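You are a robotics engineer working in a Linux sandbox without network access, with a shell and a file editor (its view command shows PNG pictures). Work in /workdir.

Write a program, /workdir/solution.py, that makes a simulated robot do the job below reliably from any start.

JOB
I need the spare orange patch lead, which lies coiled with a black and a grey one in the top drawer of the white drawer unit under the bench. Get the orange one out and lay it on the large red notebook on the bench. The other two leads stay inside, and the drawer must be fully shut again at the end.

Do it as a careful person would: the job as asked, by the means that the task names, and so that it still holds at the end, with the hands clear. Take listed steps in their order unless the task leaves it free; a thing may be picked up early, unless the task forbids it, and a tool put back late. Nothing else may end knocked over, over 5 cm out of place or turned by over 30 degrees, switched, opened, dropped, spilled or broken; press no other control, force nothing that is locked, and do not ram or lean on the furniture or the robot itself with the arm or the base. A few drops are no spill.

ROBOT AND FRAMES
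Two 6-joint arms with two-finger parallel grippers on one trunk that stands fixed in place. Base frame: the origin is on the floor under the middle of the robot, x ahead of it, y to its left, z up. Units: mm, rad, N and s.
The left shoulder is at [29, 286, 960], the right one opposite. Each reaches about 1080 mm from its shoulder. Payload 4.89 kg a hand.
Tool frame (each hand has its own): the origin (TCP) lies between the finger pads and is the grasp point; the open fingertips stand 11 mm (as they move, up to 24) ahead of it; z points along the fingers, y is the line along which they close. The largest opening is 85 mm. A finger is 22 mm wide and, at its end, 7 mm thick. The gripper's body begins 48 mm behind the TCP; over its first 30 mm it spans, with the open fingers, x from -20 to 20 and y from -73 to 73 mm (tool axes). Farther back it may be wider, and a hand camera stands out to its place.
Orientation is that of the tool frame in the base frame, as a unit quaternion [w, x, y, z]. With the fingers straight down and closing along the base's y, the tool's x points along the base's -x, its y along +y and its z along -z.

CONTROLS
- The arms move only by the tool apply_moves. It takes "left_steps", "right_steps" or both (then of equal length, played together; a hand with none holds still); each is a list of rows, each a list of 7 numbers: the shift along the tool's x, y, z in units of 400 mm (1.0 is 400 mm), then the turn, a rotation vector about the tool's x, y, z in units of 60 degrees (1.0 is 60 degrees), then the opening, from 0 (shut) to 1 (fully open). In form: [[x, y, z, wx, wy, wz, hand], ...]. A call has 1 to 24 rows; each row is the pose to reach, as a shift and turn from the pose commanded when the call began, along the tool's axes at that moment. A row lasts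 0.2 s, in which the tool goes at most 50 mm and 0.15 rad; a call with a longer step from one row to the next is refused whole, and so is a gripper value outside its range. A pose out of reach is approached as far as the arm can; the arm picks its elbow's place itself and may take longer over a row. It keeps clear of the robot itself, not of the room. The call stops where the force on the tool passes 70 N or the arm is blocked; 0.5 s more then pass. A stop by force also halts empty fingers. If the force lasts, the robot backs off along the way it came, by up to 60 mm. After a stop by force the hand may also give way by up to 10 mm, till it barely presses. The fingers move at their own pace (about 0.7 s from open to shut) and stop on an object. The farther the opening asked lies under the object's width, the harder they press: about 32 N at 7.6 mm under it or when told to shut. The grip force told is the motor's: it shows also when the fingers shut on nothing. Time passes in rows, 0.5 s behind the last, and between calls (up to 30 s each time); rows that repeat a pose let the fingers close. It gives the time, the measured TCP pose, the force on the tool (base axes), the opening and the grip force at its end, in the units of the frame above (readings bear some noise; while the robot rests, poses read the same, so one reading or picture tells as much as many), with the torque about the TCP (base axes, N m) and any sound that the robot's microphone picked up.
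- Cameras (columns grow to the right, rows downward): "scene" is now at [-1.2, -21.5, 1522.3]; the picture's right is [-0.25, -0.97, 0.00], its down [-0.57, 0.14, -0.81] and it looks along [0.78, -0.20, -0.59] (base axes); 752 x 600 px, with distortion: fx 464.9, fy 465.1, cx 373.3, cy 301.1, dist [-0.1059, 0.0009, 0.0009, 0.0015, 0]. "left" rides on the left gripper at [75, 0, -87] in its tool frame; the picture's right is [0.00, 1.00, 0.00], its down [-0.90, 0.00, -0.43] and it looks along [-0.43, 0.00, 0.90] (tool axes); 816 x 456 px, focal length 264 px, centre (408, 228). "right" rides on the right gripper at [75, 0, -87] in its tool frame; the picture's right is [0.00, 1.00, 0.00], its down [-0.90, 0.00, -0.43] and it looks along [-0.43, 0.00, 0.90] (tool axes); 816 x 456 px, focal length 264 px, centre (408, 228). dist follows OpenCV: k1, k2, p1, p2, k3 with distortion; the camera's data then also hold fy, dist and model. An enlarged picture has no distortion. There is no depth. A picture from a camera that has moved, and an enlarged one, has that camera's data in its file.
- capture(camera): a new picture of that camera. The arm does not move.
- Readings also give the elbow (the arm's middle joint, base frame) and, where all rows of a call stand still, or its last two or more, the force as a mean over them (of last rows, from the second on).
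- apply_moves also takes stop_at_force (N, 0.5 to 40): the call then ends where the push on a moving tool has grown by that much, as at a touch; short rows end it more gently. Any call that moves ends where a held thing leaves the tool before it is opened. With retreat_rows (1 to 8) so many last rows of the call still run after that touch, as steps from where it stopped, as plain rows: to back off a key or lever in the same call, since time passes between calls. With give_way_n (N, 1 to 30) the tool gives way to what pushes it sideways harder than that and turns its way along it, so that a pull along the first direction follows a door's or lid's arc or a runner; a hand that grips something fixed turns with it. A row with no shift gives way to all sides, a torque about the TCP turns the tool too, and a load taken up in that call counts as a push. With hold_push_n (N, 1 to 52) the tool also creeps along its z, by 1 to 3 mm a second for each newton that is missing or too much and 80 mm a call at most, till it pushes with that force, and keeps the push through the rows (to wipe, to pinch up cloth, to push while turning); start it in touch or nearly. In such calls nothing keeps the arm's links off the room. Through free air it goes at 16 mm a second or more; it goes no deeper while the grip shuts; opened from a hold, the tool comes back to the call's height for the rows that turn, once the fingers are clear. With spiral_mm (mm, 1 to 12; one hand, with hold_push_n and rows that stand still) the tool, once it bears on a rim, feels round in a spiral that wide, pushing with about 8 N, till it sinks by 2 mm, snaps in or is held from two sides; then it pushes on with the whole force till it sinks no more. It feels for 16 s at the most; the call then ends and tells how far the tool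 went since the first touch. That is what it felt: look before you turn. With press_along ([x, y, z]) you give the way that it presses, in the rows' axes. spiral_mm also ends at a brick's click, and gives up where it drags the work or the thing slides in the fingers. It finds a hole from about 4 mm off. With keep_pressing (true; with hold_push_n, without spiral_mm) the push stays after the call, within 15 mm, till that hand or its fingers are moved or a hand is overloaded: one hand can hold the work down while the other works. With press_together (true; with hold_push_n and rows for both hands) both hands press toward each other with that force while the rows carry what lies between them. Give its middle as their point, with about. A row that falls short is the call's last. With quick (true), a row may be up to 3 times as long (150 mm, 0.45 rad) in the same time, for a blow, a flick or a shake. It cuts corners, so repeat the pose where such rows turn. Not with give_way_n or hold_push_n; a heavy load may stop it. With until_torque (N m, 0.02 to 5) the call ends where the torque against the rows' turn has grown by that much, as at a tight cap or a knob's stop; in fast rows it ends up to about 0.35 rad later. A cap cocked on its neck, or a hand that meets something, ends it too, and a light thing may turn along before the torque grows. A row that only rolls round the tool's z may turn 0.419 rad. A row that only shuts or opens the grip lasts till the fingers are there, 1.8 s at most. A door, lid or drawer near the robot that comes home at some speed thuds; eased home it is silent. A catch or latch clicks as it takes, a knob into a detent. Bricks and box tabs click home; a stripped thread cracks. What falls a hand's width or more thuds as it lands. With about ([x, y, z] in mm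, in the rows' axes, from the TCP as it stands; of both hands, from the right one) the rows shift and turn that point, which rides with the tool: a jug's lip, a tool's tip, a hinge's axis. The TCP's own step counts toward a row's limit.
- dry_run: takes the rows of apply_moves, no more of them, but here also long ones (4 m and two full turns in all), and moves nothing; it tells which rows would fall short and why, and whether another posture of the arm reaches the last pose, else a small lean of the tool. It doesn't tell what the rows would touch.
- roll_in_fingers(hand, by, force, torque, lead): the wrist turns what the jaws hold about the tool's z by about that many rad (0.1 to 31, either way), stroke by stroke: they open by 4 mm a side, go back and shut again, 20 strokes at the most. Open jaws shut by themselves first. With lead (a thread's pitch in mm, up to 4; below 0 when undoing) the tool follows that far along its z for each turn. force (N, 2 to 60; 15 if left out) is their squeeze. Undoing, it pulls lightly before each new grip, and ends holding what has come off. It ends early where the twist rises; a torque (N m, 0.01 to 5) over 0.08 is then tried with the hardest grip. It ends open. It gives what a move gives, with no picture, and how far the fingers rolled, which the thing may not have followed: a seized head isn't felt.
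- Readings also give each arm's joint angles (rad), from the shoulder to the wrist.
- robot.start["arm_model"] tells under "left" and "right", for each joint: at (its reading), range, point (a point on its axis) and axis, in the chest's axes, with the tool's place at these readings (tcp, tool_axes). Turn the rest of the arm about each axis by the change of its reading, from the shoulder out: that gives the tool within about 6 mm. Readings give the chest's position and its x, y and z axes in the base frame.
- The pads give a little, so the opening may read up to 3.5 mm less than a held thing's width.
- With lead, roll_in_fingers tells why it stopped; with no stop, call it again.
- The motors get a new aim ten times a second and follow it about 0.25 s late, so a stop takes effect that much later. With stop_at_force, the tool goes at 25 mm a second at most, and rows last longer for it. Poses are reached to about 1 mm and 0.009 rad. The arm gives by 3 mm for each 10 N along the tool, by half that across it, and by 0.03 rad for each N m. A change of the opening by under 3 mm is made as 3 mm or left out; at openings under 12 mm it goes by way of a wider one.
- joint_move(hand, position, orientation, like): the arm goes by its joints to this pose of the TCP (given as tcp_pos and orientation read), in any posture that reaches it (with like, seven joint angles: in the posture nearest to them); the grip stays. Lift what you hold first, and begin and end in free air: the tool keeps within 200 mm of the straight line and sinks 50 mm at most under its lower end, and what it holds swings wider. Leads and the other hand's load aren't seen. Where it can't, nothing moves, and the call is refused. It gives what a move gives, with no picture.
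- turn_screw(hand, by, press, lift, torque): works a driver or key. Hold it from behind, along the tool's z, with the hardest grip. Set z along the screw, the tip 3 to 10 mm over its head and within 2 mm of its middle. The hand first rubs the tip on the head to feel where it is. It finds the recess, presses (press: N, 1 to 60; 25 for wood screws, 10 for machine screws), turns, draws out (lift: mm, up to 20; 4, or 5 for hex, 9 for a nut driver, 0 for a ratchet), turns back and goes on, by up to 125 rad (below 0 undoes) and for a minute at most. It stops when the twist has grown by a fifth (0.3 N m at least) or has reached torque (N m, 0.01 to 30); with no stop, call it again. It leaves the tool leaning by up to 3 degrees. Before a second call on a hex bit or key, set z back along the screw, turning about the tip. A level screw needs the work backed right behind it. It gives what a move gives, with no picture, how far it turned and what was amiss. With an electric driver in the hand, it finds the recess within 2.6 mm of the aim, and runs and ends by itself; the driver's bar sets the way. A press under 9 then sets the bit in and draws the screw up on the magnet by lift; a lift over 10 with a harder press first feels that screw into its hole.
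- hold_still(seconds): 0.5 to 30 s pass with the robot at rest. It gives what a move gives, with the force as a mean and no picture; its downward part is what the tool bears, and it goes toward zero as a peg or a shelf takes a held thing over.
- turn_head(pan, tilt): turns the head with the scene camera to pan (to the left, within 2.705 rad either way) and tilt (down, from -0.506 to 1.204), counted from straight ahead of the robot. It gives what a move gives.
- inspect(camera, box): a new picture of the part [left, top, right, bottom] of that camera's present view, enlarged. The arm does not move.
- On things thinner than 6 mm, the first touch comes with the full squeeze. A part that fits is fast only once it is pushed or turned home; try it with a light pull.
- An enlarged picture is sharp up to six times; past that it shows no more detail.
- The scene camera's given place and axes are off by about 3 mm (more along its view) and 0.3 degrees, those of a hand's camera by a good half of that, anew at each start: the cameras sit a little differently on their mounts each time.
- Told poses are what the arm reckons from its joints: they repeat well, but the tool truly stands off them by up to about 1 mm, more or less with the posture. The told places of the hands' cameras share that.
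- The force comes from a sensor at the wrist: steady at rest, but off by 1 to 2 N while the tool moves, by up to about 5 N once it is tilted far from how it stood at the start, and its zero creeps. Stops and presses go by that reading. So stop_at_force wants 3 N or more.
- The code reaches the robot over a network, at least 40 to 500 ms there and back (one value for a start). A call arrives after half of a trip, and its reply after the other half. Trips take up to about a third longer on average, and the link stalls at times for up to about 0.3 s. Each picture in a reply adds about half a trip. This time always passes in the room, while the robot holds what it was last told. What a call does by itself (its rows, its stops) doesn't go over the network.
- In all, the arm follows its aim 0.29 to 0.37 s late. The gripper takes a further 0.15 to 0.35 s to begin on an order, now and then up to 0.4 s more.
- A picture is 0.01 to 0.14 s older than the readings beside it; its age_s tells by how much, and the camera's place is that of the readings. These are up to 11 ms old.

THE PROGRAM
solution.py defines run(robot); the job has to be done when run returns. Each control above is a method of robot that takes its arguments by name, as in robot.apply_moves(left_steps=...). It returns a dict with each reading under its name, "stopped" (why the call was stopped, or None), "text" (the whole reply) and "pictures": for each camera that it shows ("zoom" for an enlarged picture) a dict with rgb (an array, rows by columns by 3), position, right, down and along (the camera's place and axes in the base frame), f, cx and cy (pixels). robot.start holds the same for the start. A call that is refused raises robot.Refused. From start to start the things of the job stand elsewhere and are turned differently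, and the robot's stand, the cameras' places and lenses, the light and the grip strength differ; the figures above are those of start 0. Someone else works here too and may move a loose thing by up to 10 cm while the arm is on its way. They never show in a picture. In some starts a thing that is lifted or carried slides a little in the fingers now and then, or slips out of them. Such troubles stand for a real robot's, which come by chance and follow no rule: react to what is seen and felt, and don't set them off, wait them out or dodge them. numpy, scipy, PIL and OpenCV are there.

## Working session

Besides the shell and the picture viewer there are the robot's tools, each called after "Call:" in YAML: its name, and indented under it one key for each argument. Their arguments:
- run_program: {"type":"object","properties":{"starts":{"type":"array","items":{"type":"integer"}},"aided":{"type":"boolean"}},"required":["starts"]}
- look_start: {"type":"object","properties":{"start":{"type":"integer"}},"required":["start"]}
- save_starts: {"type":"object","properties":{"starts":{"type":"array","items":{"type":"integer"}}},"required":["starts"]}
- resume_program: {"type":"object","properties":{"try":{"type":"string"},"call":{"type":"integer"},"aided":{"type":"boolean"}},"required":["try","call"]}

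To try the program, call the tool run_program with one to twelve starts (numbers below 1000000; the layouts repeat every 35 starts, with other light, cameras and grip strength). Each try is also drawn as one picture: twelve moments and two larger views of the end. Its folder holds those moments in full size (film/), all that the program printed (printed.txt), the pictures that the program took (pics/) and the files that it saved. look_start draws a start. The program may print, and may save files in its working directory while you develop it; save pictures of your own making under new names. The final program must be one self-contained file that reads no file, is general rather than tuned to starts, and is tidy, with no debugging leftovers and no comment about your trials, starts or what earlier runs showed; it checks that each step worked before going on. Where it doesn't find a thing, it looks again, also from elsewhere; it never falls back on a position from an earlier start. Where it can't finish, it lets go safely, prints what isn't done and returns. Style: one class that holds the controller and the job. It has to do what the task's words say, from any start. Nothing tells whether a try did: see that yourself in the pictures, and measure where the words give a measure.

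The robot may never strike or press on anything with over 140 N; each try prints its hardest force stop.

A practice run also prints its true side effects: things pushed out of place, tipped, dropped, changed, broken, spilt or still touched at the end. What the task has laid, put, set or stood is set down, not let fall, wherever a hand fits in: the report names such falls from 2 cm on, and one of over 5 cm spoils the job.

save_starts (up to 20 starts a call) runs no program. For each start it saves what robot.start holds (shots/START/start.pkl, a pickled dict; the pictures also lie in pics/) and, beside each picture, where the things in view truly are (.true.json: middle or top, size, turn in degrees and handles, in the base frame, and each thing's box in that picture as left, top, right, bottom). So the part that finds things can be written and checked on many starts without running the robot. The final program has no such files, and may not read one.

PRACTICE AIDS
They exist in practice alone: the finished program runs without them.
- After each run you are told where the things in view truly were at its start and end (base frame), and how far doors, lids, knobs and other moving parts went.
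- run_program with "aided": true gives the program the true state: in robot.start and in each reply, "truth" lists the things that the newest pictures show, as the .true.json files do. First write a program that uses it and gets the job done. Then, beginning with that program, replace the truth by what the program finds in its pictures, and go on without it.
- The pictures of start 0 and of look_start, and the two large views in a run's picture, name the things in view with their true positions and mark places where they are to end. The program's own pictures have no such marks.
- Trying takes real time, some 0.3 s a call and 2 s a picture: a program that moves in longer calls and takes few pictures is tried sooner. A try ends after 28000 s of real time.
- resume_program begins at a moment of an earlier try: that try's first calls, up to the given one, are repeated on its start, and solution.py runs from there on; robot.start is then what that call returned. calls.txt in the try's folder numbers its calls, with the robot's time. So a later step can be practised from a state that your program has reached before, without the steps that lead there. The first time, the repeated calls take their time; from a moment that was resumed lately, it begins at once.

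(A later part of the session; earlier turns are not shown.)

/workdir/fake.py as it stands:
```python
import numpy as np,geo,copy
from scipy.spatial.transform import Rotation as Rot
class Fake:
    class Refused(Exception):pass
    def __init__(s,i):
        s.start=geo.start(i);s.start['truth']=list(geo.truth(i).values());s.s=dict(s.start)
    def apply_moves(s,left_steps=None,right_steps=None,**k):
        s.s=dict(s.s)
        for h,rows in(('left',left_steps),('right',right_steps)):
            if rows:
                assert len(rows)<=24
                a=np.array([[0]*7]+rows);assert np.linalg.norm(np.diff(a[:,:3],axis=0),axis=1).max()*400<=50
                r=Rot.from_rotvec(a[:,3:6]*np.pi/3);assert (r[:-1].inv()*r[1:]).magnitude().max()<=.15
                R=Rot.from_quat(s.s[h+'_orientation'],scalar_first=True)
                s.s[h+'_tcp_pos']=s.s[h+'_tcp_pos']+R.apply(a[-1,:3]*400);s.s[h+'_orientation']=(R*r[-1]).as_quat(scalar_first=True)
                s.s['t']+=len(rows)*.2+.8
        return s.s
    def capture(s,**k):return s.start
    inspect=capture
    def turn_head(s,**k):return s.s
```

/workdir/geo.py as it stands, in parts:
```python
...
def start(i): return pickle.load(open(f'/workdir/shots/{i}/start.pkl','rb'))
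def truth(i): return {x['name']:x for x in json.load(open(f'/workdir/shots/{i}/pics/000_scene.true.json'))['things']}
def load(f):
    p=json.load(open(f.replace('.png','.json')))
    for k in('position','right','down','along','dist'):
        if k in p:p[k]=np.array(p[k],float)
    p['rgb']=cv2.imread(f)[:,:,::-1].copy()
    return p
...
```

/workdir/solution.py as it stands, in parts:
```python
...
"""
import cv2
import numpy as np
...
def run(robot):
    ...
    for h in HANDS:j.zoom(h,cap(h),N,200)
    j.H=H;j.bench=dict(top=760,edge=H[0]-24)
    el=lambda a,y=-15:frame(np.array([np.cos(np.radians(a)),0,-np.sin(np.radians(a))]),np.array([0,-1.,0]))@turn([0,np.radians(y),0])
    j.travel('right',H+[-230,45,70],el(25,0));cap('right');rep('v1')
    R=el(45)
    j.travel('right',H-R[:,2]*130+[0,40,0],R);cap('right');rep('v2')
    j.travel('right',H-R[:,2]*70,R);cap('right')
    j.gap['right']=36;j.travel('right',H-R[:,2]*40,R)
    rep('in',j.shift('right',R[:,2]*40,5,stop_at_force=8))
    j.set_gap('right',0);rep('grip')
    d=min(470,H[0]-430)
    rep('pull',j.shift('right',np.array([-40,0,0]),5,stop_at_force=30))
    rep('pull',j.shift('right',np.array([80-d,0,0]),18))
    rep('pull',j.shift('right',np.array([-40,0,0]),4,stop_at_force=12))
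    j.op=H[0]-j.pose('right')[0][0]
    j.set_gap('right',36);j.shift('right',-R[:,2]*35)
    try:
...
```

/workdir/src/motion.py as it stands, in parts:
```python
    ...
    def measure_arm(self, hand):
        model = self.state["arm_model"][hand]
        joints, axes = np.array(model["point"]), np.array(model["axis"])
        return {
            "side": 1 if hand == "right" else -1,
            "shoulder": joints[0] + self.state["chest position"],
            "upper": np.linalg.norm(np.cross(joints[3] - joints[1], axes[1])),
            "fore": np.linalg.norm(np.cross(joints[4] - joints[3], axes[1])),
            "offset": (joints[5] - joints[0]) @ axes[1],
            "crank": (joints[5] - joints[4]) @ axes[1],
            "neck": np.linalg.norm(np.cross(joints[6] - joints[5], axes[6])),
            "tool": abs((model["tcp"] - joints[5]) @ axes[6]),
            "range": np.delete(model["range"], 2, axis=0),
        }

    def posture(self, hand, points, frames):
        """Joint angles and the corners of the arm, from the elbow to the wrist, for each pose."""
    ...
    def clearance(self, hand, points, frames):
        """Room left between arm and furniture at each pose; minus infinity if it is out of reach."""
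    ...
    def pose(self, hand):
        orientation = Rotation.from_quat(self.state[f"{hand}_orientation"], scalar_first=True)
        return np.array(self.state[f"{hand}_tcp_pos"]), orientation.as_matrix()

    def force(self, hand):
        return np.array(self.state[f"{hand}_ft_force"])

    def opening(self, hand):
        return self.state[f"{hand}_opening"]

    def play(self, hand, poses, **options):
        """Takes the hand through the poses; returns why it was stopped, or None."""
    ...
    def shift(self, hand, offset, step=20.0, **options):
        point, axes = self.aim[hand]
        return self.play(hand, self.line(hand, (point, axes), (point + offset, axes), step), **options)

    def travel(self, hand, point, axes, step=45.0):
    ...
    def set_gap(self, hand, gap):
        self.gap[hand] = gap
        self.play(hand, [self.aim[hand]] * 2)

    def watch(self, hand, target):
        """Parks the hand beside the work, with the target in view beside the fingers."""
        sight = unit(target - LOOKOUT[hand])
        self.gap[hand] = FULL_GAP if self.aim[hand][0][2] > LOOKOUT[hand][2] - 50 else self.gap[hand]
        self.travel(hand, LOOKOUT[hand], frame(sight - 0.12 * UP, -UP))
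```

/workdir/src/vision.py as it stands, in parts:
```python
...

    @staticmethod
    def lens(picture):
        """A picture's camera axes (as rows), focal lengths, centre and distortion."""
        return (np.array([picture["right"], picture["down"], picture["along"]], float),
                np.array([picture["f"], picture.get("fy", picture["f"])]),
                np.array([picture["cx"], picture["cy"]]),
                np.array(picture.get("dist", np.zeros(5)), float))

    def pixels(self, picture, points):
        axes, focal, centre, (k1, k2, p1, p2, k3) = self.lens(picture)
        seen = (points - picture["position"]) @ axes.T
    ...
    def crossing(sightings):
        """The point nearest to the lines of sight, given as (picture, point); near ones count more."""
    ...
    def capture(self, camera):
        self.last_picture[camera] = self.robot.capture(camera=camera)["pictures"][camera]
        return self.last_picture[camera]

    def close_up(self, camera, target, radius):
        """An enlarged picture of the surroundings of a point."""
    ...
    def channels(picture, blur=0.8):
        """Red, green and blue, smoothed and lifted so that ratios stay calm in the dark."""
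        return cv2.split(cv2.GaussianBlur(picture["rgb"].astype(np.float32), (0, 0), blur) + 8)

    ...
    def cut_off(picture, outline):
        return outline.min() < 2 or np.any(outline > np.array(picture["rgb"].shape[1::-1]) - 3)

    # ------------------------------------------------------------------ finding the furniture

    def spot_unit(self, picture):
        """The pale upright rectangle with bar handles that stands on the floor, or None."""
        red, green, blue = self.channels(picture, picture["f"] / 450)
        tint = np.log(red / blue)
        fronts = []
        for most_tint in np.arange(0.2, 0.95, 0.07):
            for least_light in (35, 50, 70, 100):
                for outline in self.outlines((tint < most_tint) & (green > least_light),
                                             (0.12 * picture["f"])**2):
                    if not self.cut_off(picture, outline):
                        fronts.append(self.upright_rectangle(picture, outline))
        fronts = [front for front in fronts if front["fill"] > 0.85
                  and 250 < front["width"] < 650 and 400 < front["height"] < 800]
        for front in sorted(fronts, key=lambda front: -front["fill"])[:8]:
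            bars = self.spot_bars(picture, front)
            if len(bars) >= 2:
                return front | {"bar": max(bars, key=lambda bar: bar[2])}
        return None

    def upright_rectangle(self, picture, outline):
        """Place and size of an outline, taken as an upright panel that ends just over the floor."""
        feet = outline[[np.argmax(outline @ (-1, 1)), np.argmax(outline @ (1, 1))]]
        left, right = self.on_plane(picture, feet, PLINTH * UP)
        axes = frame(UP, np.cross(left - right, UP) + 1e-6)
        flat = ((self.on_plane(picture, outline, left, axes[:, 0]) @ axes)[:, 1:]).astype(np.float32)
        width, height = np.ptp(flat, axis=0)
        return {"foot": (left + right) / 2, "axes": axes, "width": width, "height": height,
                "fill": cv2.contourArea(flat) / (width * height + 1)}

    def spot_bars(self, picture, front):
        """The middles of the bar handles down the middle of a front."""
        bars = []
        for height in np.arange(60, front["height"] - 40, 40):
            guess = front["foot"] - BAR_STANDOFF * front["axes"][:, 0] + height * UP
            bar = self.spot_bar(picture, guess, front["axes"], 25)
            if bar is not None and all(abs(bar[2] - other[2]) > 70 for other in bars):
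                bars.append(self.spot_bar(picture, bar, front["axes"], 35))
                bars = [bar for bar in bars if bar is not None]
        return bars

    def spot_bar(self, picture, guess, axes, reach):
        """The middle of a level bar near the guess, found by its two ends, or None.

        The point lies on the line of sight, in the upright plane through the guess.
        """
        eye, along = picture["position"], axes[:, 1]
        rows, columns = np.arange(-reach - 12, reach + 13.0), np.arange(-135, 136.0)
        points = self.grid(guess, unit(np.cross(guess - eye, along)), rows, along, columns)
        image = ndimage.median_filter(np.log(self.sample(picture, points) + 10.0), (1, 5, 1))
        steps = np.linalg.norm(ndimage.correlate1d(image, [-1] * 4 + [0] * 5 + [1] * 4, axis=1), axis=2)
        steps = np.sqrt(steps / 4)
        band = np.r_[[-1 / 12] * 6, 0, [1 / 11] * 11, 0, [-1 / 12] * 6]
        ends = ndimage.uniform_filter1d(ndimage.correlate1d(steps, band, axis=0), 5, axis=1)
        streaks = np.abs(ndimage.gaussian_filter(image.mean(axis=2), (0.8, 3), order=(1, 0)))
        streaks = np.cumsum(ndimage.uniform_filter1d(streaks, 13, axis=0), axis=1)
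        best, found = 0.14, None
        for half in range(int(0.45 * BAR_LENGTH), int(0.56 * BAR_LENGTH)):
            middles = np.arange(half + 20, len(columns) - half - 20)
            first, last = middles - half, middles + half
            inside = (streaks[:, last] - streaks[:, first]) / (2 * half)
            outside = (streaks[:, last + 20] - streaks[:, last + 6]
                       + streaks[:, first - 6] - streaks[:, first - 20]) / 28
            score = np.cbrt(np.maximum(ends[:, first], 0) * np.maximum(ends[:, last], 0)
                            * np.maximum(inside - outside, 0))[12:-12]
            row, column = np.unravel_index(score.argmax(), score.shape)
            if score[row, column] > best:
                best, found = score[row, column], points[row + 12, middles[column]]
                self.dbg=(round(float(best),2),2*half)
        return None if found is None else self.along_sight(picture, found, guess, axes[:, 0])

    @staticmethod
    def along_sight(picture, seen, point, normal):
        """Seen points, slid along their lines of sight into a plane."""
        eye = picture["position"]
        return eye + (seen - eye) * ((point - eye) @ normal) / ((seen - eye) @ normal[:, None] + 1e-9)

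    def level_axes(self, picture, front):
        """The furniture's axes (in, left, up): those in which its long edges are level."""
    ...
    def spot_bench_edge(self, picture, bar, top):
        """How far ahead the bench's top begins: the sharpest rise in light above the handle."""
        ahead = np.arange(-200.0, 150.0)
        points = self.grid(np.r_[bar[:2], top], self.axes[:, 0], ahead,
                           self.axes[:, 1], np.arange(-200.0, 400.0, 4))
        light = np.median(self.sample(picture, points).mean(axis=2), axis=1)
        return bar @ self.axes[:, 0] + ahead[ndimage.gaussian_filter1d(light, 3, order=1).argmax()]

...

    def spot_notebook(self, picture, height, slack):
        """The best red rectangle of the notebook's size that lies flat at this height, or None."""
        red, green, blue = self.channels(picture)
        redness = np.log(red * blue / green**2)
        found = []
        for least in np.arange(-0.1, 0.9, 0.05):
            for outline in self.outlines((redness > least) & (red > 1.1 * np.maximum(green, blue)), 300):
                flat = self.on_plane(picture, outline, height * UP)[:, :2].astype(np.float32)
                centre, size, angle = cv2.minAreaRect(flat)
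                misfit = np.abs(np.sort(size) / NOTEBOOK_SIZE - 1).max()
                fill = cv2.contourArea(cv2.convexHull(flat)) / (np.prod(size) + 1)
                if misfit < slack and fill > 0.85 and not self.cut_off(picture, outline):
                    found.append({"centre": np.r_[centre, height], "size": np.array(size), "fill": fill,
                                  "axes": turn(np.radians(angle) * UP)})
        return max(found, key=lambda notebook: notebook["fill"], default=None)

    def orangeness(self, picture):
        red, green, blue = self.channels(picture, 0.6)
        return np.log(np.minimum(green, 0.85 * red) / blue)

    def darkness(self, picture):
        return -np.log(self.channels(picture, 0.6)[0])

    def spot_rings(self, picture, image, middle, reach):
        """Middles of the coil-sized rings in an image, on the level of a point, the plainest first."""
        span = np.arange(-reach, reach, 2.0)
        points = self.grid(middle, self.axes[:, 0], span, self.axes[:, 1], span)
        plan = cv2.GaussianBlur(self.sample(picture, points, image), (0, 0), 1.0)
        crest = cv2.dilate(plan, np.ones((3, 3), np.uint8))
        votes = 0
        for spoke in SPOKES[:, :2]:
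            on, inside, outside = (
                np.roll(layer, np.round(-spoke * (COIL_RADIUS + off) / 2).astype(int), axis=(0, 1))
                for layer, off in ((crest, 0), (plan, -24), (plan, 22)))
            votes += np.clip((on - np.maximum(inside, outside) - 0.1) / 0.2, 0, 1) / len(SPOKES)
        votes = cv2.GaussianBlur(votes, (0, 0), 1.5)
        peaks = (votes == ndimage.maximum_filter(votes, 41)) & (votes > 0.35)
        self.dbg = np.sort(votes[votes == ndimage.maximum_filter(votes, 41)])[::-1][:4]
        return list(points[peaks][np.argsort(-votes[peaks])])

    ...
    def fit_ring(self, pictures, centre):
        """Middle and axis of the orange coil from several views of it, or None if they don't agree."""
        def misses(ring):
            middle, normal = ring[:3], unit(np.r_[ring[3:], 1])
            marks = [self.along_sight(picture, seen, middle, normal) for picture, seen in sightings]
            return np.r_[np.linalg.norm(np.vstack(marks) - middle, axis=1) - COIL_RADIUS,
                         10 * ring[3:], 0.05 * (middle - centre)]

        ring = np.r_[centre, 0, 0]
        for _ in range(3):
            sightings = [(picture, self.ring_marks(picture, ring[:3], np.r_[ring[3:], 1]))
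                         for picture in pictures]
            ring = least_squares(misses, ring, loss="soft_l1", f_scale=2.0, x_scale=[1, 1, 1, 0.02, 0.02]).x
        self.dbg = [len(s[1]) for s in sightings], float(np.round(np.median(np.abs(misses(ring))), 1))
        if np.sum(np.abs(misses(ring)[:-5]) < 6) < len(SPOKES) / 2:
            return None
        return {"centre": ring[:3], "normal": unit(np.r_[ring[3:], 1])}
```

```bash
cd /workdir && cat > src/head.py <<'EOF'
"""Takes the orange patch lead out of the top drawer and lays it on the red notebook.

Lengths are in mm. A pose is a point and a matrix whose columns are the tool's axes.
"""
import cv2
import numpy as np
from scipy import ndimage
from scipy.optimize import least_squares
from scipy.spatial.transform import Rotation

UP = np.array([0.0, 0.0, 1.0])
SPINS = Rotation.from_euler("z", np.arange(0, 360, 10), degrees=True).as_matrix()
SPOKES = SPINS[:, :, 0]

# The robot.
HANDS = ("right", "left")
CAMERAS = ("scene", *HANDS)
FULL_GAP = 85.0
FINGERTIP = 23.5
FINGER_WIDTH = 22.0
GIVE = 0.2
HAND_CAMERA = np.array([75.0, 0.0, -87.0])
HAND_CAMERA_AXES = np.array([[0.0, 1.0, 0.0], [-0.903, 0.0, -0.43], [-0.43, 0.0, 0.903]])
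TRUNK = [((-150, -570, 725), (160, 570, 800)), ((-65, -65, 0), (65, 65, 1600))]
LOOKOUT = {"right": np.array([560.0, -400.0, 1130.0]), "left": np.array([560.0, 400.0, 1130.0])}
HEAD_SWEEP = ((0.0, 0.9), (-0.15, 0.7), (0.0, 1.1), (-0.5, 0.9), (0.5, 0.9))

# The build of the things.
USUAL_BENCH_HEIGHT = 750.0
BENCH_SLAB = 35.0
BENCH_FRAME = 95.0
PLINTH = 35.0
BAR_LENGTH = 170.0
BAR_THICKNESS = 12.0
BAR_STANDOFF = 36.0
DRAWER_TRAVEL = 470.0
DRAWER_FLOOR = -26.0
NOTEBOOK_SIZE = np.array([155.0, 210.0])
NOTEBOOK_THICKNESS = 13.0
COIL_RADIUS = 52.5
COIL_OUTSIDE = 60.0
COIL_HEIGHT = 18.0

# The way of working.
NARROW_GAP = 38.0
HOVER = 40.0
HANDLE_DIP = np.radians(45)
NEAREST_HANDLE = 430.0
LEANS = np.radians([0, 14, -14, 28, -28, 42, 55])
ATTEMPTS = 8


def unit(vector):
    return vector / np.linalg.norm(vector, axis=-1, keepdims=True)


def dot(first, second):
    return np.sum(first * second, axis=-1)


def apart(first, second):
    """Distance as seen from above."""
    return np.linalg.norm((first - second)[..., :2], axis=-1)


def turn(vector):
    return Rotation.from_rotvec(vector).as_matrix()


def turn_vector(matrix):
    return Rotation.from_matrix(matrix).as_rotvec()


def frame(z_axis, x_hint):
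    """Axes with this z, and with x as near to the hint as it can be."""
    z_axis = unit(z_axis)
    x_axis = unit(x_hint - z_axis * (x_hint @ z_axis))
    return np.column_stack([x_axis, np.cross(z_axis, x_axis), z_axis])


class LeadJob:
    def __init__(self, robot):
        self.robot = robot
        self.state = robot.start
        self.last_picture = dict(robot.start["pictures"])
        self.arms = {hand: self.measure_arm(hand) for hand in HANDS}
        self.aim = {hand: self.pose(hand) for hand in HANDS}
        self.gap = {hand: FULL_GAP for hand in HANDS}
        self.load = {hand: [] for hand in HANDS}
        self.head = None
        self.axes = np.eye(3)
        self.bench = self.drawer = self.notebook = None
        self.tried_grips = []

EOF
python - <<'EOF'
s=open('/workdir/src/vision.py').read()
a=s.index("    def spot_unit");b=s.index("    def upright_rectangle")
s=s[:a]+'''    def spot_fronts(self, picture):
        """Pale upright rectangles of a drawer unit's size that stand on the floor, the best first."""
        red, green, blue = self.channels(picture, picture["f"] / 450)
        tint = np.log(red / blue)
        shapes = [self.upright_rectangle(picture, outline)
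                  for most_tint in np.arange(0.06, 0.95, 0.07) for least_light in (35, 50, 70, 100)
                  for outline in self.outlines(picture, (tint < most_tint) & (green > least_light), 0.12)]
        fronts = []
        for shape in sorted(shapes, key=lambda shape: -shape["fill"]):
            if (shape["fill"] > 0.85 and 250 < shape["width"] < 650 and 400 < shape["height"] < 800
                    and all(apart(shape["foot"], front["foot"]) > 150 for front in fronts)):
                fronts.append(shape)
        return fronts

'''+s[b:]
a=s.index("    @staticmethod\n    def outlines");b=s.index("    # ------------------------------------------------------------------ finding the furniture")
s=s[:a]+'''    @staticmethod
    def outlines(picture, mask, least_angle):
        """Outlines of the mask's patches that look large enough and are wholly in the picture."""
        mask = cv2.morphologyEx(mask.astype(np.uint8), cv2.MORPH_OPEN, np.ones((3, 3), np.uint8))
        contours, _ = cv2.findContours(mask, cv2.RETR_LIST, cv2.CHAIN_APPROX_SIMPLE)
        return [contour[:, 0] for contour in contours
                if -cv2.contourArea(contour, True) > (least_angle * picture["f"])**2
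                and contour.min() > 1 and np.all(contour < np.array(mask.shape[::-1]) - 2)]

'''+s[b:]
a=s.index("    def spot_bars");b=s.index("    def spot_bar(")
s=s[:a]+'''    def spot_bars(self, picture, front):
        """The middles of the bar handles down the middle of a front, the highest first."""
        inward = front["axes"][:, 0]
        bars = []
        for height in np.arange(front["height"] - 60, 40, -30):
            guess = front["foot"] - BAR_STANDOFF * inward + height * UP
            seen = self.spot_bar(picture, guess, front["axes"], 20)
            if seen is not None:
                seen = self.spot_bar(picture, seen, front["axes"], 50)
            if seen is not None:
                bar = self.along_sight(picture, seen, guess, inward)
                if all(other[2] - bar[2] > 70 for other in bars):
                    bars.append(bar)
        return bars

'''+s[b:]
s=s.replace('''        """The middle of a level bar near the guess, found by its two ends, or None.

        The point lies on the line of sight, in the upright plane through the guess.
        """
''','''        """A point on the line of sight to the middle of a level bar near the guess, or None."""
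''').replace("        return None if found is None else self.along_sight(picture, found, guess, axes[:, 0])\n","        return found\n")
s=s.replace('''            for outline in self.outlines((redness > least) & (red > 1.1 * np.maximum(green, blue)), 300):
''','''            mask = (redness > least) & (red > 1.1 * np.maximum(green, blue))
            for outline in self.outlines(picture, mask, 0.05):
''').replace(" and not self.cut_off(picture, outline)","")
s=s.replace("def spot_rings(self, picture, image, middle, reach):","def spot_rings(self, picture, image, middle, reach, least):").replace("(votes > 0.35)","(votes > least)")
s=s.replace('''            marks = [self.along_sight(picture, seen, middle, normal) for picture, seen in sightings]
            return np.r_[np.linalg.norm(np.vstack(marks) - middle, axis=1) - COIL_RADIUS,
                         10 * ring[3:], 0.05 * (middle - centre)]
''','''            marks = np.vstack([self.along_sight(*sighting, middle, normal) for sighting in sightings])
            return np.linalg.norm(marks - middle, axis=1) - COIL_RADIUS

        def cost(ring):
            return np.r_[weights * np.arctan(misses(ring) / 4), ring[3:], 0.01 * (ring[:3] - centre)]
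''')
a=s.index("            ring = least_squares(")
s=s[:a]+'''            weights = np.hstack([300 / (np.linalg.norm(seen - picture["position"], axis=1) + 150)
                                 for picture, seen in sightings])
            ring = least_squares(cost, ring, x_scale=[1, 1, 1, 0.02, 0.02]).x
        self.dbg = [len(s[1]) for s in sightings], float(np.round(np.median(np.abs(misses(ring))), 1))
        if np.sum(np.abs(misses(ring)) < 6) < 0.6 * len(SPOKES):
            return None
        return {"centre": ring[:3], "normal": unit(np.r_[ring[3:], 1])}

'''
open('/workdir/src/vision.py','w').write(s)
m=open('/workdir/src/motion.py').read()
open('/workdir/src/motion.py','w').write(m.rstrip('\n')+'\n\n')
EOF
cat > src/job.py <<'EOF'
    # ------------------------------------------------------------------ looking

    def look_around(self):
        """Pictures from the head, turned a new way for each."""
        for pan, tilt in HEAD_SWEEP:
            if self.head != (pan, tilt):
                self.state = self.robot.turn_head(pan=pan, tilt=tilt)
                self.head = (pan, tilt)
            yield self.capture("scene")

    def views(self, target, radius, busy=None):
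        """Close-ups of a place by all cameras; the hands that aren't busy are turned to it."""
        for hand in HANDS:
            if hand != busy:
                self.watch(hand, target)
        return [self.capture(camera) if camera == busy else self.close_up(camera, target, radius)
                for camera in CAMERAS]

    def find_notebook(self, busy=None):
        height = USUAL_BENCH_HEIGHT if self.notebook is None else self.notebook["centre"][2]
        for picture in self.look_around():
            rough = self.spot_notebook(picture, height, 0.25) or self.notebook
            if rough is None:
                continue
            seen = [(view, self.spot_notebook(view, height, 0.2))
                    for view in self.views(rough["centre"], 200, busy)]
            seen = [(view, notebook) for view, notebook in seen if notebook is not None]
            if len(seen) >= 2:
                centre = self.crossing([(view, notebook["centre"]) for view, notebook in seen])
                self.notebook = seen[0][1] | {"centre": centre}
                self.log("notebook", centre, self.notebook["size"], len(seen))
                return
        raise RuntimeError("the red notebook is not in sight")

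    def find_furniture(self):
        for picture in self.look_around():
            for rough in self.spot_fronts(picture):
                view = self.close_up("scene", rough["foot"] + 0.65 * rough["height"] * UP, 400)
                front = (self.spot_fronts(view) or [rough])[0]
                front["axes"] = self.level_axes(view, front)
                bars = self.spot_bars(view, front)
                if len(bars) >= 2 and bars[0][2] > front["height"] - 130:
                    self.axes = front["axes"]
                    top = self.notebook["centre"][2] - NOTEBOOK_THICKNESS / 2
                    self.bench = {"top": top, "edge": self.spot_bench_edge(picture, bars[0], top)}
                    self.drawer = {"bar": bars[0], "width": front["width"], "out": 0.0,
                                   "hand": "right" if bars[0][1] < 50 else "left"}
                    self.log("unit", bars[0], len(bars), front["width"], np.degrees(self.axes[1, 0]), *self.bench.values())
                    return
        raise RuntimeError("the drawer unit is not in sight")

    def furniture(self):
        """Boxes, in the furniture's axes, that the arms keep clear of."""
        if self.bench is None:
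            return []
        far, edge, top = 3000.0, self.bench["edge"], self.bench["top"]
        half, out = self.drawer["width"] / 2, self.drawer["out"]
        lid = ((0, -half, 57), (far, half, 85))
        front = ((-out, -half, -far), (19 - out, half, 56))
        floor = ((-out, -half, -far), (far, half, DRAWER_FLOOR))
        sides = [((-out, left, -far), (far, left + 13, 44)) for left in (38 - half, half - 51)]
        face = self.drawer["bar"] @ self.axes + (BAR_STANDOFF, 0, 0)
        return [((edge, -far, top - BENCH_SLAB), (far, far, top)),
                ((edge + 15, -far, top - BENCH_FRAME), (far, far, top)),
                *(face + np.array([lid, front, floor, *sides]))]

    def find_lead(self):
        """The orange coil, be it on the bench or in the drawer."""
        levels = [np.r_[self.notebook["centre"][:2], self.bench["top"] + NOTEBOOK_THICKNESS / 2],
                  self.drawer["bar"] - 150 * self.axes[:, 0] + DRAWER_FLOOR * UP]
        for picture in self.look_around():
            for level in np.array(levels) + COIL_HEIGHT / 2 * UP:
                for rough in self.spot_rings(picture, self.orangeness(picture), level, 400, 0.55)[:1]:
                    lead = self.measure_lead(rough)
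                    if lead is not None:
                        return lead
        for level in levels:
            lead = self.measure_lead(level, reach=330)
            if lead is not None:
                return lead
        raise RuntimeError("the orange lead is not in sight")

    def measure_lead(self, guess, busy=None, reach=120):
        """The orange coil near the guess as all cameras see it, or None."""
        views = self.views(guess, reach, busy)
        for view in views[::-1]:
            for rough in self.spot_rings(view, self.orangeness(view), guess, reach, 0.4)[:1]:
                lead = self.fit_ring(views, rough)
                self.log("lead", rough, lead and lead["centre"], lead and lead["normal"][:2] * 57, self.dbg)
                if lead is not None:
                    dark = self.spot_rings(self.last_picture["scene"], self.darkness(self.last_picture["scene"]), lead["centre"], 330, 0.7)
                    return lead | {"others": [ring for ring in dark if apart(ring, rough) > COIL_RADIUS]}
        return None

    # ------------------------------------------------------------------ the drawer

    def handle_axes(self, dip=HANDLE_DIP, swing=-0.26):
        """Tool axes that point down at the drawer's front, with the jaws across the bar."""
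        inward, left, _ = self.axes.T
        side = self.arms[self.drawer["hand"]]["side"]
        return frame(np.cos(dip) * inward - np.sin(dip) * UP, -side * left) @ turn((0, swing, 0))

    def sight_handle(self, dip):
        """Looks at the shut drawer's bar from this angle; gives the picture and what it shows."""
        hand, bar, axes = self.drawer["hand"], self.drawer["bar"], self.handle_axes(swing=0.17)
        eye = bar - 290 * self.handle_axes(dip, 0)[:, 2]
        self.gap[hand] = FULL_GAP
        self.travel(hand, eye - axes @ HAND_CAMERA, axes)
        picture = self.close_up(hand, bar, 150)
        return picture, self.spot_bar(picture, bar, self.axes, 40)

    def measure_handle(self):
        sightings = []
        for dip in np.radians([45, 8, 27, 0, 38]):
            picture, seen = self.sight_handle(dip)
            if seen is not None:
                sightings.append((picture, seen))
            if len(sightings) >= 2:
                bar = self.crossing(sightings)
                if np.linalg.norm(bar - self.drawer["bar"]) < 60:
                    self.bench["edge"] += min(0.0, (bar - self.drawer["bar"]) @ self.axes[:, 0])
                    self.drawer["bar"] = bar
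                    self.log("bar", bar, self.dbg)
                    return
                sightings.pop(0)
        raise RuntimeError("the top drawer's handle is not in sight")

    def handle(self):
        return self.drawer["bar"] - self.drawer["out"] * self.axes[:, 0]

    def over_handle(self):
        return self.handle() + 20 * self.axes[:, 0] + 110 * UP, self.handle_axes(HANDLE_DIP + 0.35)

    def grip_handle(self):
        """Shuts the fingers on the bar; tells whether it is between them."""
        hand, axes = self.drawer["hand"], self.handle_axes()
        self.gap[hand] = NARROW_GAP
        if self.drawer["out"] > 250:
            self.travel(hand, *self.over_handle())
        self.travel(hand, self.handle() - 35 * axes[:, 2], axes, 25)
        free = self.force(hand)
        if not self.shift(hand, 35 * axes[:, 2], 5, stop_at_force=8):
            self.set_gap(hand, 0.0)
            self.log("handle", self.opening(hand), self.force(hand) - free)
            if abs(self.opening(hand) - BAR_THICKNESS) < 4:
                self.shift(hand, GIVE * (self.force(hand) - free) * UP)
                return True
        self.release_handle()
        return False

    def release_handle(self):
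        hand = self.drawer["hand"]
        self.set_gap(hand, NARROW_GAP)
        self.shift(hand, -35 * self.aim[hand][1][:, 2])
        if self.drawer["out"] > 250:
            self.travel(hand, *self.over_handle(), 25)

    def slide_drawer(self, out, step, force):
        """Slides the held drawer till it stands so far out; tells whether something stopped it."""
        hand, inward = self.drawer["hand"], self.axes[:, 0]
        stopped = self.shift(hand, (self.drawer["out"] - out) * inward, step,
                             **({"stop_at_force": force} if force else {}))
        self.drawer["out"] = (self.drawer["bar"] - self.aim[hand][0]) @ inward
        self.log("slide", self.drawer["out"], self.force(hand), self.opening(hand), stopped and stopped[:40])
        return bool(stopped)

    def open_drawer(self):
        hand = self.drawer["hand"]
        for _ in range(3):
            if self.drawer["out"] < 10:
                self.measure_handle()
            if not self.grip_handle():
                continue
            wide = min(DRAWER_TRAVEL, self.drawer["bar"][0] - NEAREST_HANDLE)
            if not self.slide_drawer(min(wide, self.drawer["out"] + 30), 5, 30):
                self.slide_drawer(wide - 45, 18, None)
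                self.slide_drawer(wide, 4, 12)
            held = abs(self.opening(hand) - BAR_THICKNESS) < 4
            self.release_handle()
            if held and self.drawer["out"] > wide - 60:
                return
        raise RuntimeError("the drawer does not open")

    def shut_drawer(self):
        hand = self.drawer["hand"]
        for _ in range(3):
            if not self.grip_handle():
                continue
            self.slide_drawer(max(self.drawer["out"] - 20, 0), 5, 25)
            if self.drawer["out"] > 25:
                self.slide_drawer(25, 18, None)
            self.slide_drawer(-10, 2, 14)
            self.release_handle()
            picture, seen = self.sight_handle(HANDLE_DIP)
            if seen is not None:
                bar = self.along_sight(picture, seen, self.drawer["bar"], UP)
                self.drawer["out"] = (self.drawer["bar"] - bar) @ self.axes[:, 0]
            self.log("shut", self.drawer["out"], seen)
            if self.drawer["out"] < 3:
                return
        raise RuntimeError("the drawer does not shut")

    # ------------------------------------------------------------------ the lead

    def hover_room(self, hand, points, frames):
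        """The least clearance at these poses and just above them."""
        return np.minimum(self.clearance(hand, points, frames),
                          self.clearance(hand, points + HOVER * UP, frames))

    def layings(self, hand, offset, axes):
        """Poses that lay a coil, held so, on the notebook or as near as can be, with their costs."""
        middle = self.notebook["centre"] + COIL_HEIGHT / 2 * UP
        homeward = unit((self.arms[hand]["shoulder"] - middle) * (1, 1, 0))
        short = np.repeat([0, 6, 12, 18, 26, 36, 50, 70, 100, 140], len(SPINS))
        spins = np.resize(SPINS, (len(short), 3, 3))
        centres = middle + np.outer(short, homeward)
        points, frames = centres + spins @ offset, spins @ axes
        angles = self.posture(hand, points + HOVER * UP, frames)[0]
        costs = short + 10 * np.maximum(0.7 - angles[:, 2], 0) + 0.03 * (points - centres) @ self.axes[:, 0]
        on_bench = centres @ self.axes[:, 0] > self.bench["edge"] + 40
        clear = self.clearance(hand, points + HOVER * UP, frames) >= 0
        return points, frames, angles[:, 5], np.where(on_bench & clear, costs, np.inf)

    def plan_grip(self, lead):
        """The hand, the TCP's offset from the coil's middle and the tool's axes of the best grip.

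        The fingers straddle the coil's wall. The tool leans along the wall where the furniture
        is in the way or the notebook would be out of reach.
        """
        plans = []
        for hand, lean, side in itertools.product(HANDS, LEANS, (1, -1)):
            axes = frame(np.array([np.sin(lean), 0, -np.cos(lean)]), SPOKES[0])
            height = FINGERTIP * np.cos(lean) + FINGER_WIDTH / 2 * abs(np.sin(lean)) - COIL_HEIGHT / 2
            offset = np.array([-0.6 * FINGERTIP * np.sin(lean), side * COIL_RADIUS, height])
            offsets, frames = SPINS @ offset, SPINS @ axes
            points = lead["centre"] + offsets
            room = self.hover_room(hand, points, frames)
            costs = np.where(room >= 0, 30 * lean**2 + 5 * abs(lean) - 0.7 * np.clip(room, 0, 11), np.inf)
            for other in lead["others"]:
                costs += np.maximum(COIL_OUTSIDE + 35 - apart(points + 0.45 * offsets, other), 0)
            for tried in self.tried_grips:
                costs += 0.3 * np.maximum(40 - np.linalg.norm(points - tried, axis=1), 0)
            _, _, rolls, laying_costs = self.layings(hand, offset, axes)
            twists = self.posture(hand, points, frames)[0][:, 5, None] - rolls
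            costs += (laying_costs + self.twist_cost(twists)).min(axis=1)
            plans.append((costs.min(), hand, offsets[costs.argmin()], frames[costs.argmin()]))
        cost, *plan = min(plans, key=lambda plan: plan[0])
        if not np.isfinite(cost):
            raise RuntimeError("the orange lead is out of reach")
        self.log("plan", cost, plan[0], plan[1], "lean", np.degrees(np.arcsin(plan[2][2, 0])))
        return plan

    @staticmethod
    def twist_cost(twists):
        return np.where(np.abs(twists) < 2.6, twists**2, np.inf)

    def touch_down(self, hand, depth):
        """Lowers the hand till it touches, about so far down; gives how much deeper that was."""
        point, axes = self.aim[hand]
        depths = np.r_[np.arange(5, depth - 12, 5), np.arange(max(depth - 12, 2), depth + 15, 2)]
        self.play(hand, [(point - down * UP, axes) for down in depths], stop_at_force=4)
        self.log("touch", point[2] - self.aim[hand][0][2] - depth, self.pose(hand)[0], self.force(hand))
        return point[2] - self.aim[hand][0][2] - depth

    def holds_lead(self, hand):
        return self.gap[hand] == 0 and 3 < self.opening(hand) < 28

    def pick_lead(self, lead, hand, offset, axes):
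        """Grips and lifts the coil; gives its middle in the tool's frame."""
        self.gap[hand] = NARROW_GAP
        self.travel(hand, lead["centre"] + offset + HOVER * UP, axes)
        seen = self.measure_lead(lead["centre"], hand)
        if seen is None or apart(seen["centre"], lead["centre"]) > 10:
            raise RuntimeError("the orange lead is no longer where it was")
        self.tried_grips.append(seen["centre"] + offset)
        self.shift(hand, (seen["centre"] - lead["centre"]) * (1, 1, 0))
        if self.touch_down(hand, HOVER + (lead["centre"] - seen["centre"])[2]) < -9:
            raise RuntimeError("the fingers came down on something")
        self.shift(hand, 1.0 * UP)
        self.set_gap(hand, 0.0)
        point, axes = self.aim[hand]
        self.log("grip", self.opening(hand), self.force(hand))
        if not self.holds_lead(hand) or self.shift(hand, HOVER * UP, 8):
            raise RuntimeError("the fingers did not get hold of the lead")
        return (seen["centre"] - point) @ axes

    def check_hold(self, hand, held):
        """Sees how the coil sits in the fingers; gives its middle in the tool's frame."""
        point, axes = self.aim[hand]
        lead = self.measure_lead(point + axes @ held, hand) if self.holds_lead(hand) else None
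        if lead is None:
            raise RuntimeError("the orange lead is not in the fingers")
        rim = lead["centre"] + COIL_OUTSIDE * SPOKES[::3] @ frame(lead["normal"], SPOKES[0]).T
        self.load[hand] = list((rim - COIL_HEIGHT / 2 * UP - point) @ axes)
        self.log("hold", (lead["centre"] - point) @ axes - held, self.opening(hand))
        return (lead["centre"] - point) @ axes

    def over_notebook(self, hand, held):
        """The pose that holds the coil over its place."""
        point, axes = self.aim[hand]
        sag = (axes @ held)[2] - COIL_HEIGHT / 2 - min(self.load[hand] @ axes[2])
        points, frames, rolls, costs = self.layings(hand, sag * UP - axes @ held, axes)
        costs += self.twist_cost(self.posture(hand, point[None], axes[None])[0][0, 5] - rolls)
        if not np.isfinite(costs.min()):
            raise RuntimeError("the notebook is out of reach")
        self.log("lay", costs.min(), points[costs.argmin()])
        return points[costs.argmin()] + HOVER * UP, frames[costs.argmin()]

    def lay_lead(self, hand, held):
        held = self.check_hold(hand, held)
        for _ in range(4):
            point, axes = self.over_notebook(hand, held)
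            way = np.linalg.norm(point - self.aim[hand][0])
            self.travel(hand, point, axes, 25)
            if way < 25:
                break
            self.find_notebook(hand)
            held = self.check_hold(hand, held)
        self.touch_down(hand, HOVER)
        self.release_lead(hand)

    def release_lead(self, hand):
        self.load[hand] = []
        self.set_gap(hand, NARROW_GAP)
        self.shift(hand, HOVER * UP, 12)

    def overhang(self, lead):
        """How far the coil stands out over the notebook's edge."""
        offset = (lead["centre"] - self.notebook["centre"]) @ self.notebook["axes"]
        if abs(offset[2]) > 40:
            return np.inf
        return np.max(np.abs(offset[:2]) + COIL_OUTSIDE - self.notebook["size"] / 2)

    def move_lead(self):
        for _ in range(ATTEMPTS):
            self.park()
            self.find_notebook()
            lead = self.find_lead()
            self.log("overhang", self.overhang(lead))
            if self.overhang(lead) < 6:
                return
            hand, offset, axes = self.plan_grip(lead)
            try:
                self.lay_lead(hand, self.pick_lead(lead, hand, offset, axes))
            except RuntimeError as trouble:
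                print(f"Trying again: {trouble}")
                self.release_lead(hand)
        raise RuntimeError("the orange lead does not lie on the notebook")

    # ------------------------------------------------------------------ the job

    def park(self):
        target = (900.0, 0.0, USUAL_BENCH_HEIGHT) if self.notebook is None else self.notebook["centre"]
        for hand in HANDS:
            self.watch(hand, target)

    def log(self, *what):
        np.set_printoptions(suppress=True, precision=1, linewidth=200)
        print("%.0f" % self.state["t"], *[round(float(w), 1) if isinstance(w, (float, np.floating)) else w for w in what], file=open("log.txt", "a"))

    def run(self):
        self.park()
        self.find_notebook()
        self.find_furniture()
        self.open_drawer()
        self.move_lead()
        self.shut_drawer()
        self.move_lead()
        print("done", self.state["t"])


def run(robot):
    LeadJob(robot).run()
EOF
sed -i 's/^import cv2$/import itertools\n\nimport cv2/' src/head.py
cat > build.sh <<'EOF'
cd /workdir && cat src/head.py src/motion.py src/vision.py src/job.py > solution.py
EOF
sh build.sh
cat > tp.py <<'EOF'
# offline planning test
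import sys,time
from solution import *
import geo
from fake import Fake
np.set_printoptions(suppress=True,precision=1,linewidth=200)
LeadJob.log=lambda s,*w:s.L.append(' '.join(str(round(float(x),1) if isinstance(x,float) else x) for x in w))
def setup(i):
    j=LeadJob(Fake(i));j.L=[];T=geo.truth(i);H=np.array(T['top pedestal drawer']['handles'][0]);N=np.array(T['notebook']['centre']);N[2]=770
    j.park()
    j.notebook=dict(centre=N);j.bench=dict(top=763,edge=H[0]-24);j.drawer=dict(bar=H,width=422,out=0.,hand='right')
    return j,H,N
if __name__=='__main__':
  for i in range(20):
   for depth in (255,345):
    j,H,N=setup(i)
    try:
        j.park()
        for dip in np.radians([45,8,27,0,38]):
            ax=j.handle_axes(swing=.17);j.travel('right',H-290*j.handle_axes(dip,0)[:,2]-ax@HAND_CAMERA,ax)
        ax=j.handle_axes();j.travel('right',H-35*ax[:,2],ax)
        j.drawer['out']=min(455,H[0]-430);j.aim['right']=(j.handle(),ax);j.release_handle();j.park()
        c=j.handle()+[depth,-98,-17]
        for h in HANDS:j.watch(h,c)
        t=time.time()
        hand,off,ax=j.plan_grip(dict(centre=c,others=[j.handle()+[200,60,-17],j.handle()+[430,50,-17]]))
        j.L.append('%.2fs'%(time.time()-t))
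        j.travel(hand,c+off+HOVER*UP,ax)
        j.load[hand]=list((60*SPOKES[::3]-9*UP-off)@ax)
        j.travel(hand,*j.over_notebook(hand,-off@ax),25);j.load[hand]=[]
        j.park();j.travel('right',*j.over_handle())
    except RuntimeError as e:j.L.append('FAIL '+str(e))
    print(i,depth,H[:2],N[:2],' | '.join(j.L))
EOF
python tp.py
```

```text
0 255 [865. -70.] [ 959. -189.] plan -8.7 right [-52.5   0.   14.5] lean 0.0 | 0.24s | lay -1.0 [ 907.3 -198.1  793.5]
0 345 [865. -70.] [ 959. -189.] plan -8.7 right [-52.5   0.   14.5] lean 0.0 | 0.22s | lay -1.0 [ 907.3 -198.1  793.5]
1 255 [865. -70.] [942. 149.] plan -9.2 left [-40.2  33.7  14.5] lean 0.0 | 0.19s | lay -1.5 [890.3 158.1 793.5]
1 345 [865. -70.] [942. 149.] plan -9.2 left [-45.5  26.3  14.5] lean 0.0 | 0.25s | lay -1.5 [890.3 158.1 793.5]
2 255 [865. -70.] [947.  74.] plan -6.5 left [-40.2  33.7  14.5] lean 0.0 | 0.26s | lay 1.2 [897.7  92.  793.5]
2 345 [865. -70.] [947.  74.] plan -6.5 left [-40.2  33.7  14.5] lean 0.0 | 0.27s | lay 1.2 [897.7  92.  793.5]
3 255 [815. -70.] [899. -12.] plan -8.2 right [-52.5   0.   14.5] lean 0.0 | 0.26s | lay -0.5 [849.7 -30.  793.5]
3 345 [815. -70.] [899. -12.] plan -6.5 right [-52.5   0.   14.5] lean 0.0 | 0.24s | lay -0.5 [849.7 -30.  793.5]
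4 255 [865. -20.] [964. -28.] plan -3.1 right [-47.2  23.3  16.5] lean 14.0 | 0.27s | lay 1.6 [913.5 -13.2 795.5]
4 345 [865. -20.] [964. -28.] plan -3.1 right [-47.2  23.3  16.5] lean 14.0 | 0.20s | lay 1.6 [913.5 -13.2 795.5]
5 255 [ 865. -120.] [ 951. -122.] plan -7.8 right [-52.5   0.   14.5] lean 0.0 | 0.25s | lay -0.1 [ 899.3 -131.1  793.5]
5 345 [ 865. -120.] [ 951. -122.] plan -7.8 right [-52.5   0.   14.5] lean 0.0 | 0.23s | lay -0.1 [ 899.3 -131.1  793.5]
6 255 [865. -20.] [944.  95.] plan -7.5 left [-40.2  33.7  14.5] lean 0.0 | 0.27s | lay 0.2 [894.7 113.  793.5]
6 345 [865. -20.] [944.  95.] plan -7.5 left [-40.2  33.7  14.5] lean 0.0 | 0.24s | lay 0.2 [894.7 113.  793.5]
7 255 [ 865. -120.] [931. -85.] plan -8.3 right [-52.5   0.   14.5] lean 0.0 | 0.24s | lay -0.6 [879.3 -94.1 793.5]
7 345 [ 865. -120.] [931. -85.] plan -8.3 right [-52.5   0.   14.5] lean 0.0 | 0.24s | lay -0.6 [879.3 -94.1 793.5]
8 255 [915. -70.] [1011.  -26.] plan 3.3 right [-38.8  36.   16.9] lean 28.0 | 0.25s | lay 1.4 [966.5   2.7 795.9]
8 345 [915. -70.] [1011.  -26.] plan 3.3 right [-38.8  36.   16.9] lean 28.0 | 0.24s | lay 1.4 [966.5   2.7 795.9]
9 255 [815. -70.] [ 901. -135.] plan -9.3 right [-52.5   0.   14.5] lean 0.0 | 0.24s | lay -1.6 [ 848.5 -135.   793.5]
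9 345 [815. -70.] [ 901. -135.] plan -7.5 right [-52.5   0.   14.5] lean 0.0 | 0.24s | lay -1.6 [ 848.5 -135.   793.5]
10 255 [865. -70.] [951. -76.] plan -6.1 right [-52.5   0.   14.5] lean 0.0 | 0.24s | lay 1.6 [899.3 -85.1 793.5]
10 345 [865. -70.] [951. -76.] plan -6.1 right [-52.5   0.   14.5] lean 0.0 | 0.24s | lay 1.6 [899.3 -85.1 793.5]
11 255 [915. -20.] [1018.   29.] plan 3.9 left [-51.6 -11.7  16.9] lean 28.0 | 0.25s | lay 2.0 [973.5   0.3 795.9]
11 345 [915. -20.] [1018.   29.] plan 3.9 left [-48.8 -20.5  16.9] lean 28.0 | 0.25s | lay 2.0 [973.5   0.3 795.9]
12 255 [865. -20.] [923. 104.] plan -9.3 left [-45.5  26.3  14.5] lean 0.0 | 0.25s | lay -1.6 [871.3 113.1 793.5]
12 345 [865. -20.] [923. 104.] plan -9.2 left [-45.5  26.3  14.5] lean 0.0 | 0.25s | lay -1.5 [871.3 113.1 793.5]
13 255 [865. -70.] [ 962. -187.] plan -8.4 right [-52.5   0.   14.5] lean 0.0 | 0.25s | lay -0.7 [ 910.3 -196.1  793.5]
13 345 [865. -70.] [ 962. -187.] plan -8.4 right [-52.5   0.   14.5] lean 0.0 | 0.19s | lay -0.7 [ 910.3 -196.1  793.5]
14 255 [865. -70.] [938. -95.] plan -8.0 right [-52.5   0.   14.5] lean 0.0 | 0.20s | lay -0.3 [ 886.3 -104.1  793.5]
14 345 [865. -70.] [938. -95.] plan -8.0 right [-52.5   0.   14.5] lean 0.0 | 0.20s | lay -0.3 [ 886.3 -104.1  793.5]
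15 255 [ 865. -120.] [ 971. -103.] plan -5.1 right [-42.4  31.1  16.5] lean 14.0 | 0.22s | lay -0.4 [923.8 -79.7 795.5]
15 345 [ 865. -120.] [ 971. -103.] plan -5.1 right [-42.4  31.1  16.5] lean 14.0 | 0.21s | lay -0.4 [923.8 -79.7 795.5]
16 255 [865. -20.] [963. 130.] plan -6.9 left [-45.5  26.3  14.5] lean 0.0 | 0.26s | lay 0.8 [911.3 139.1 793.5]
16 345 [865. -20.] [963. 130.] plan -6.9 left [-45.5  26.3  14.5] lean 0.0 | 0.27s | lay 0.8 [911.3 139.1 793.5]
17 255 [ 915. -120.] [1033.   29.] plan 11.9 left [-52.5   9.4  15.8] lean 42.0 | 0.26s | lay -0.2 [986.7   2.5 794.8]
17 345 [ 915. -120.] [1033.   29.] plan 11.7 left [-52.6  -9.1  15.8] lean 42.0 | 0.26s | lay -0.3 [986.7   2.5 794.8]
18 255 [865. -70.] [934.  29.] plan -5.8 left [-40.2  33.7  14.5] lean 0.0 | 0.26s | lay 1.9 [884.7  47.  793.5]
18 345 [865. -70.] [934.  29.] plan -5.8 left [-40.2  33.7  14.5] lean 0.0 | 0.26s | lay 1.9 [884.7  47.  793.5]
19 255 [815. -70.] [917. 151.] plan -9.3 left [-45.5  26.3  14.5] lean 0.0 | 0.26s | lay -1.6 [864.5 151.  793.5]
19 345 [815. -70.] [917. 151.] plan -7.5 left [-52.5   0.   14.5] lean 0.0 | 0.26s | lay -1.5 [865.3 141.9 793.5]
```

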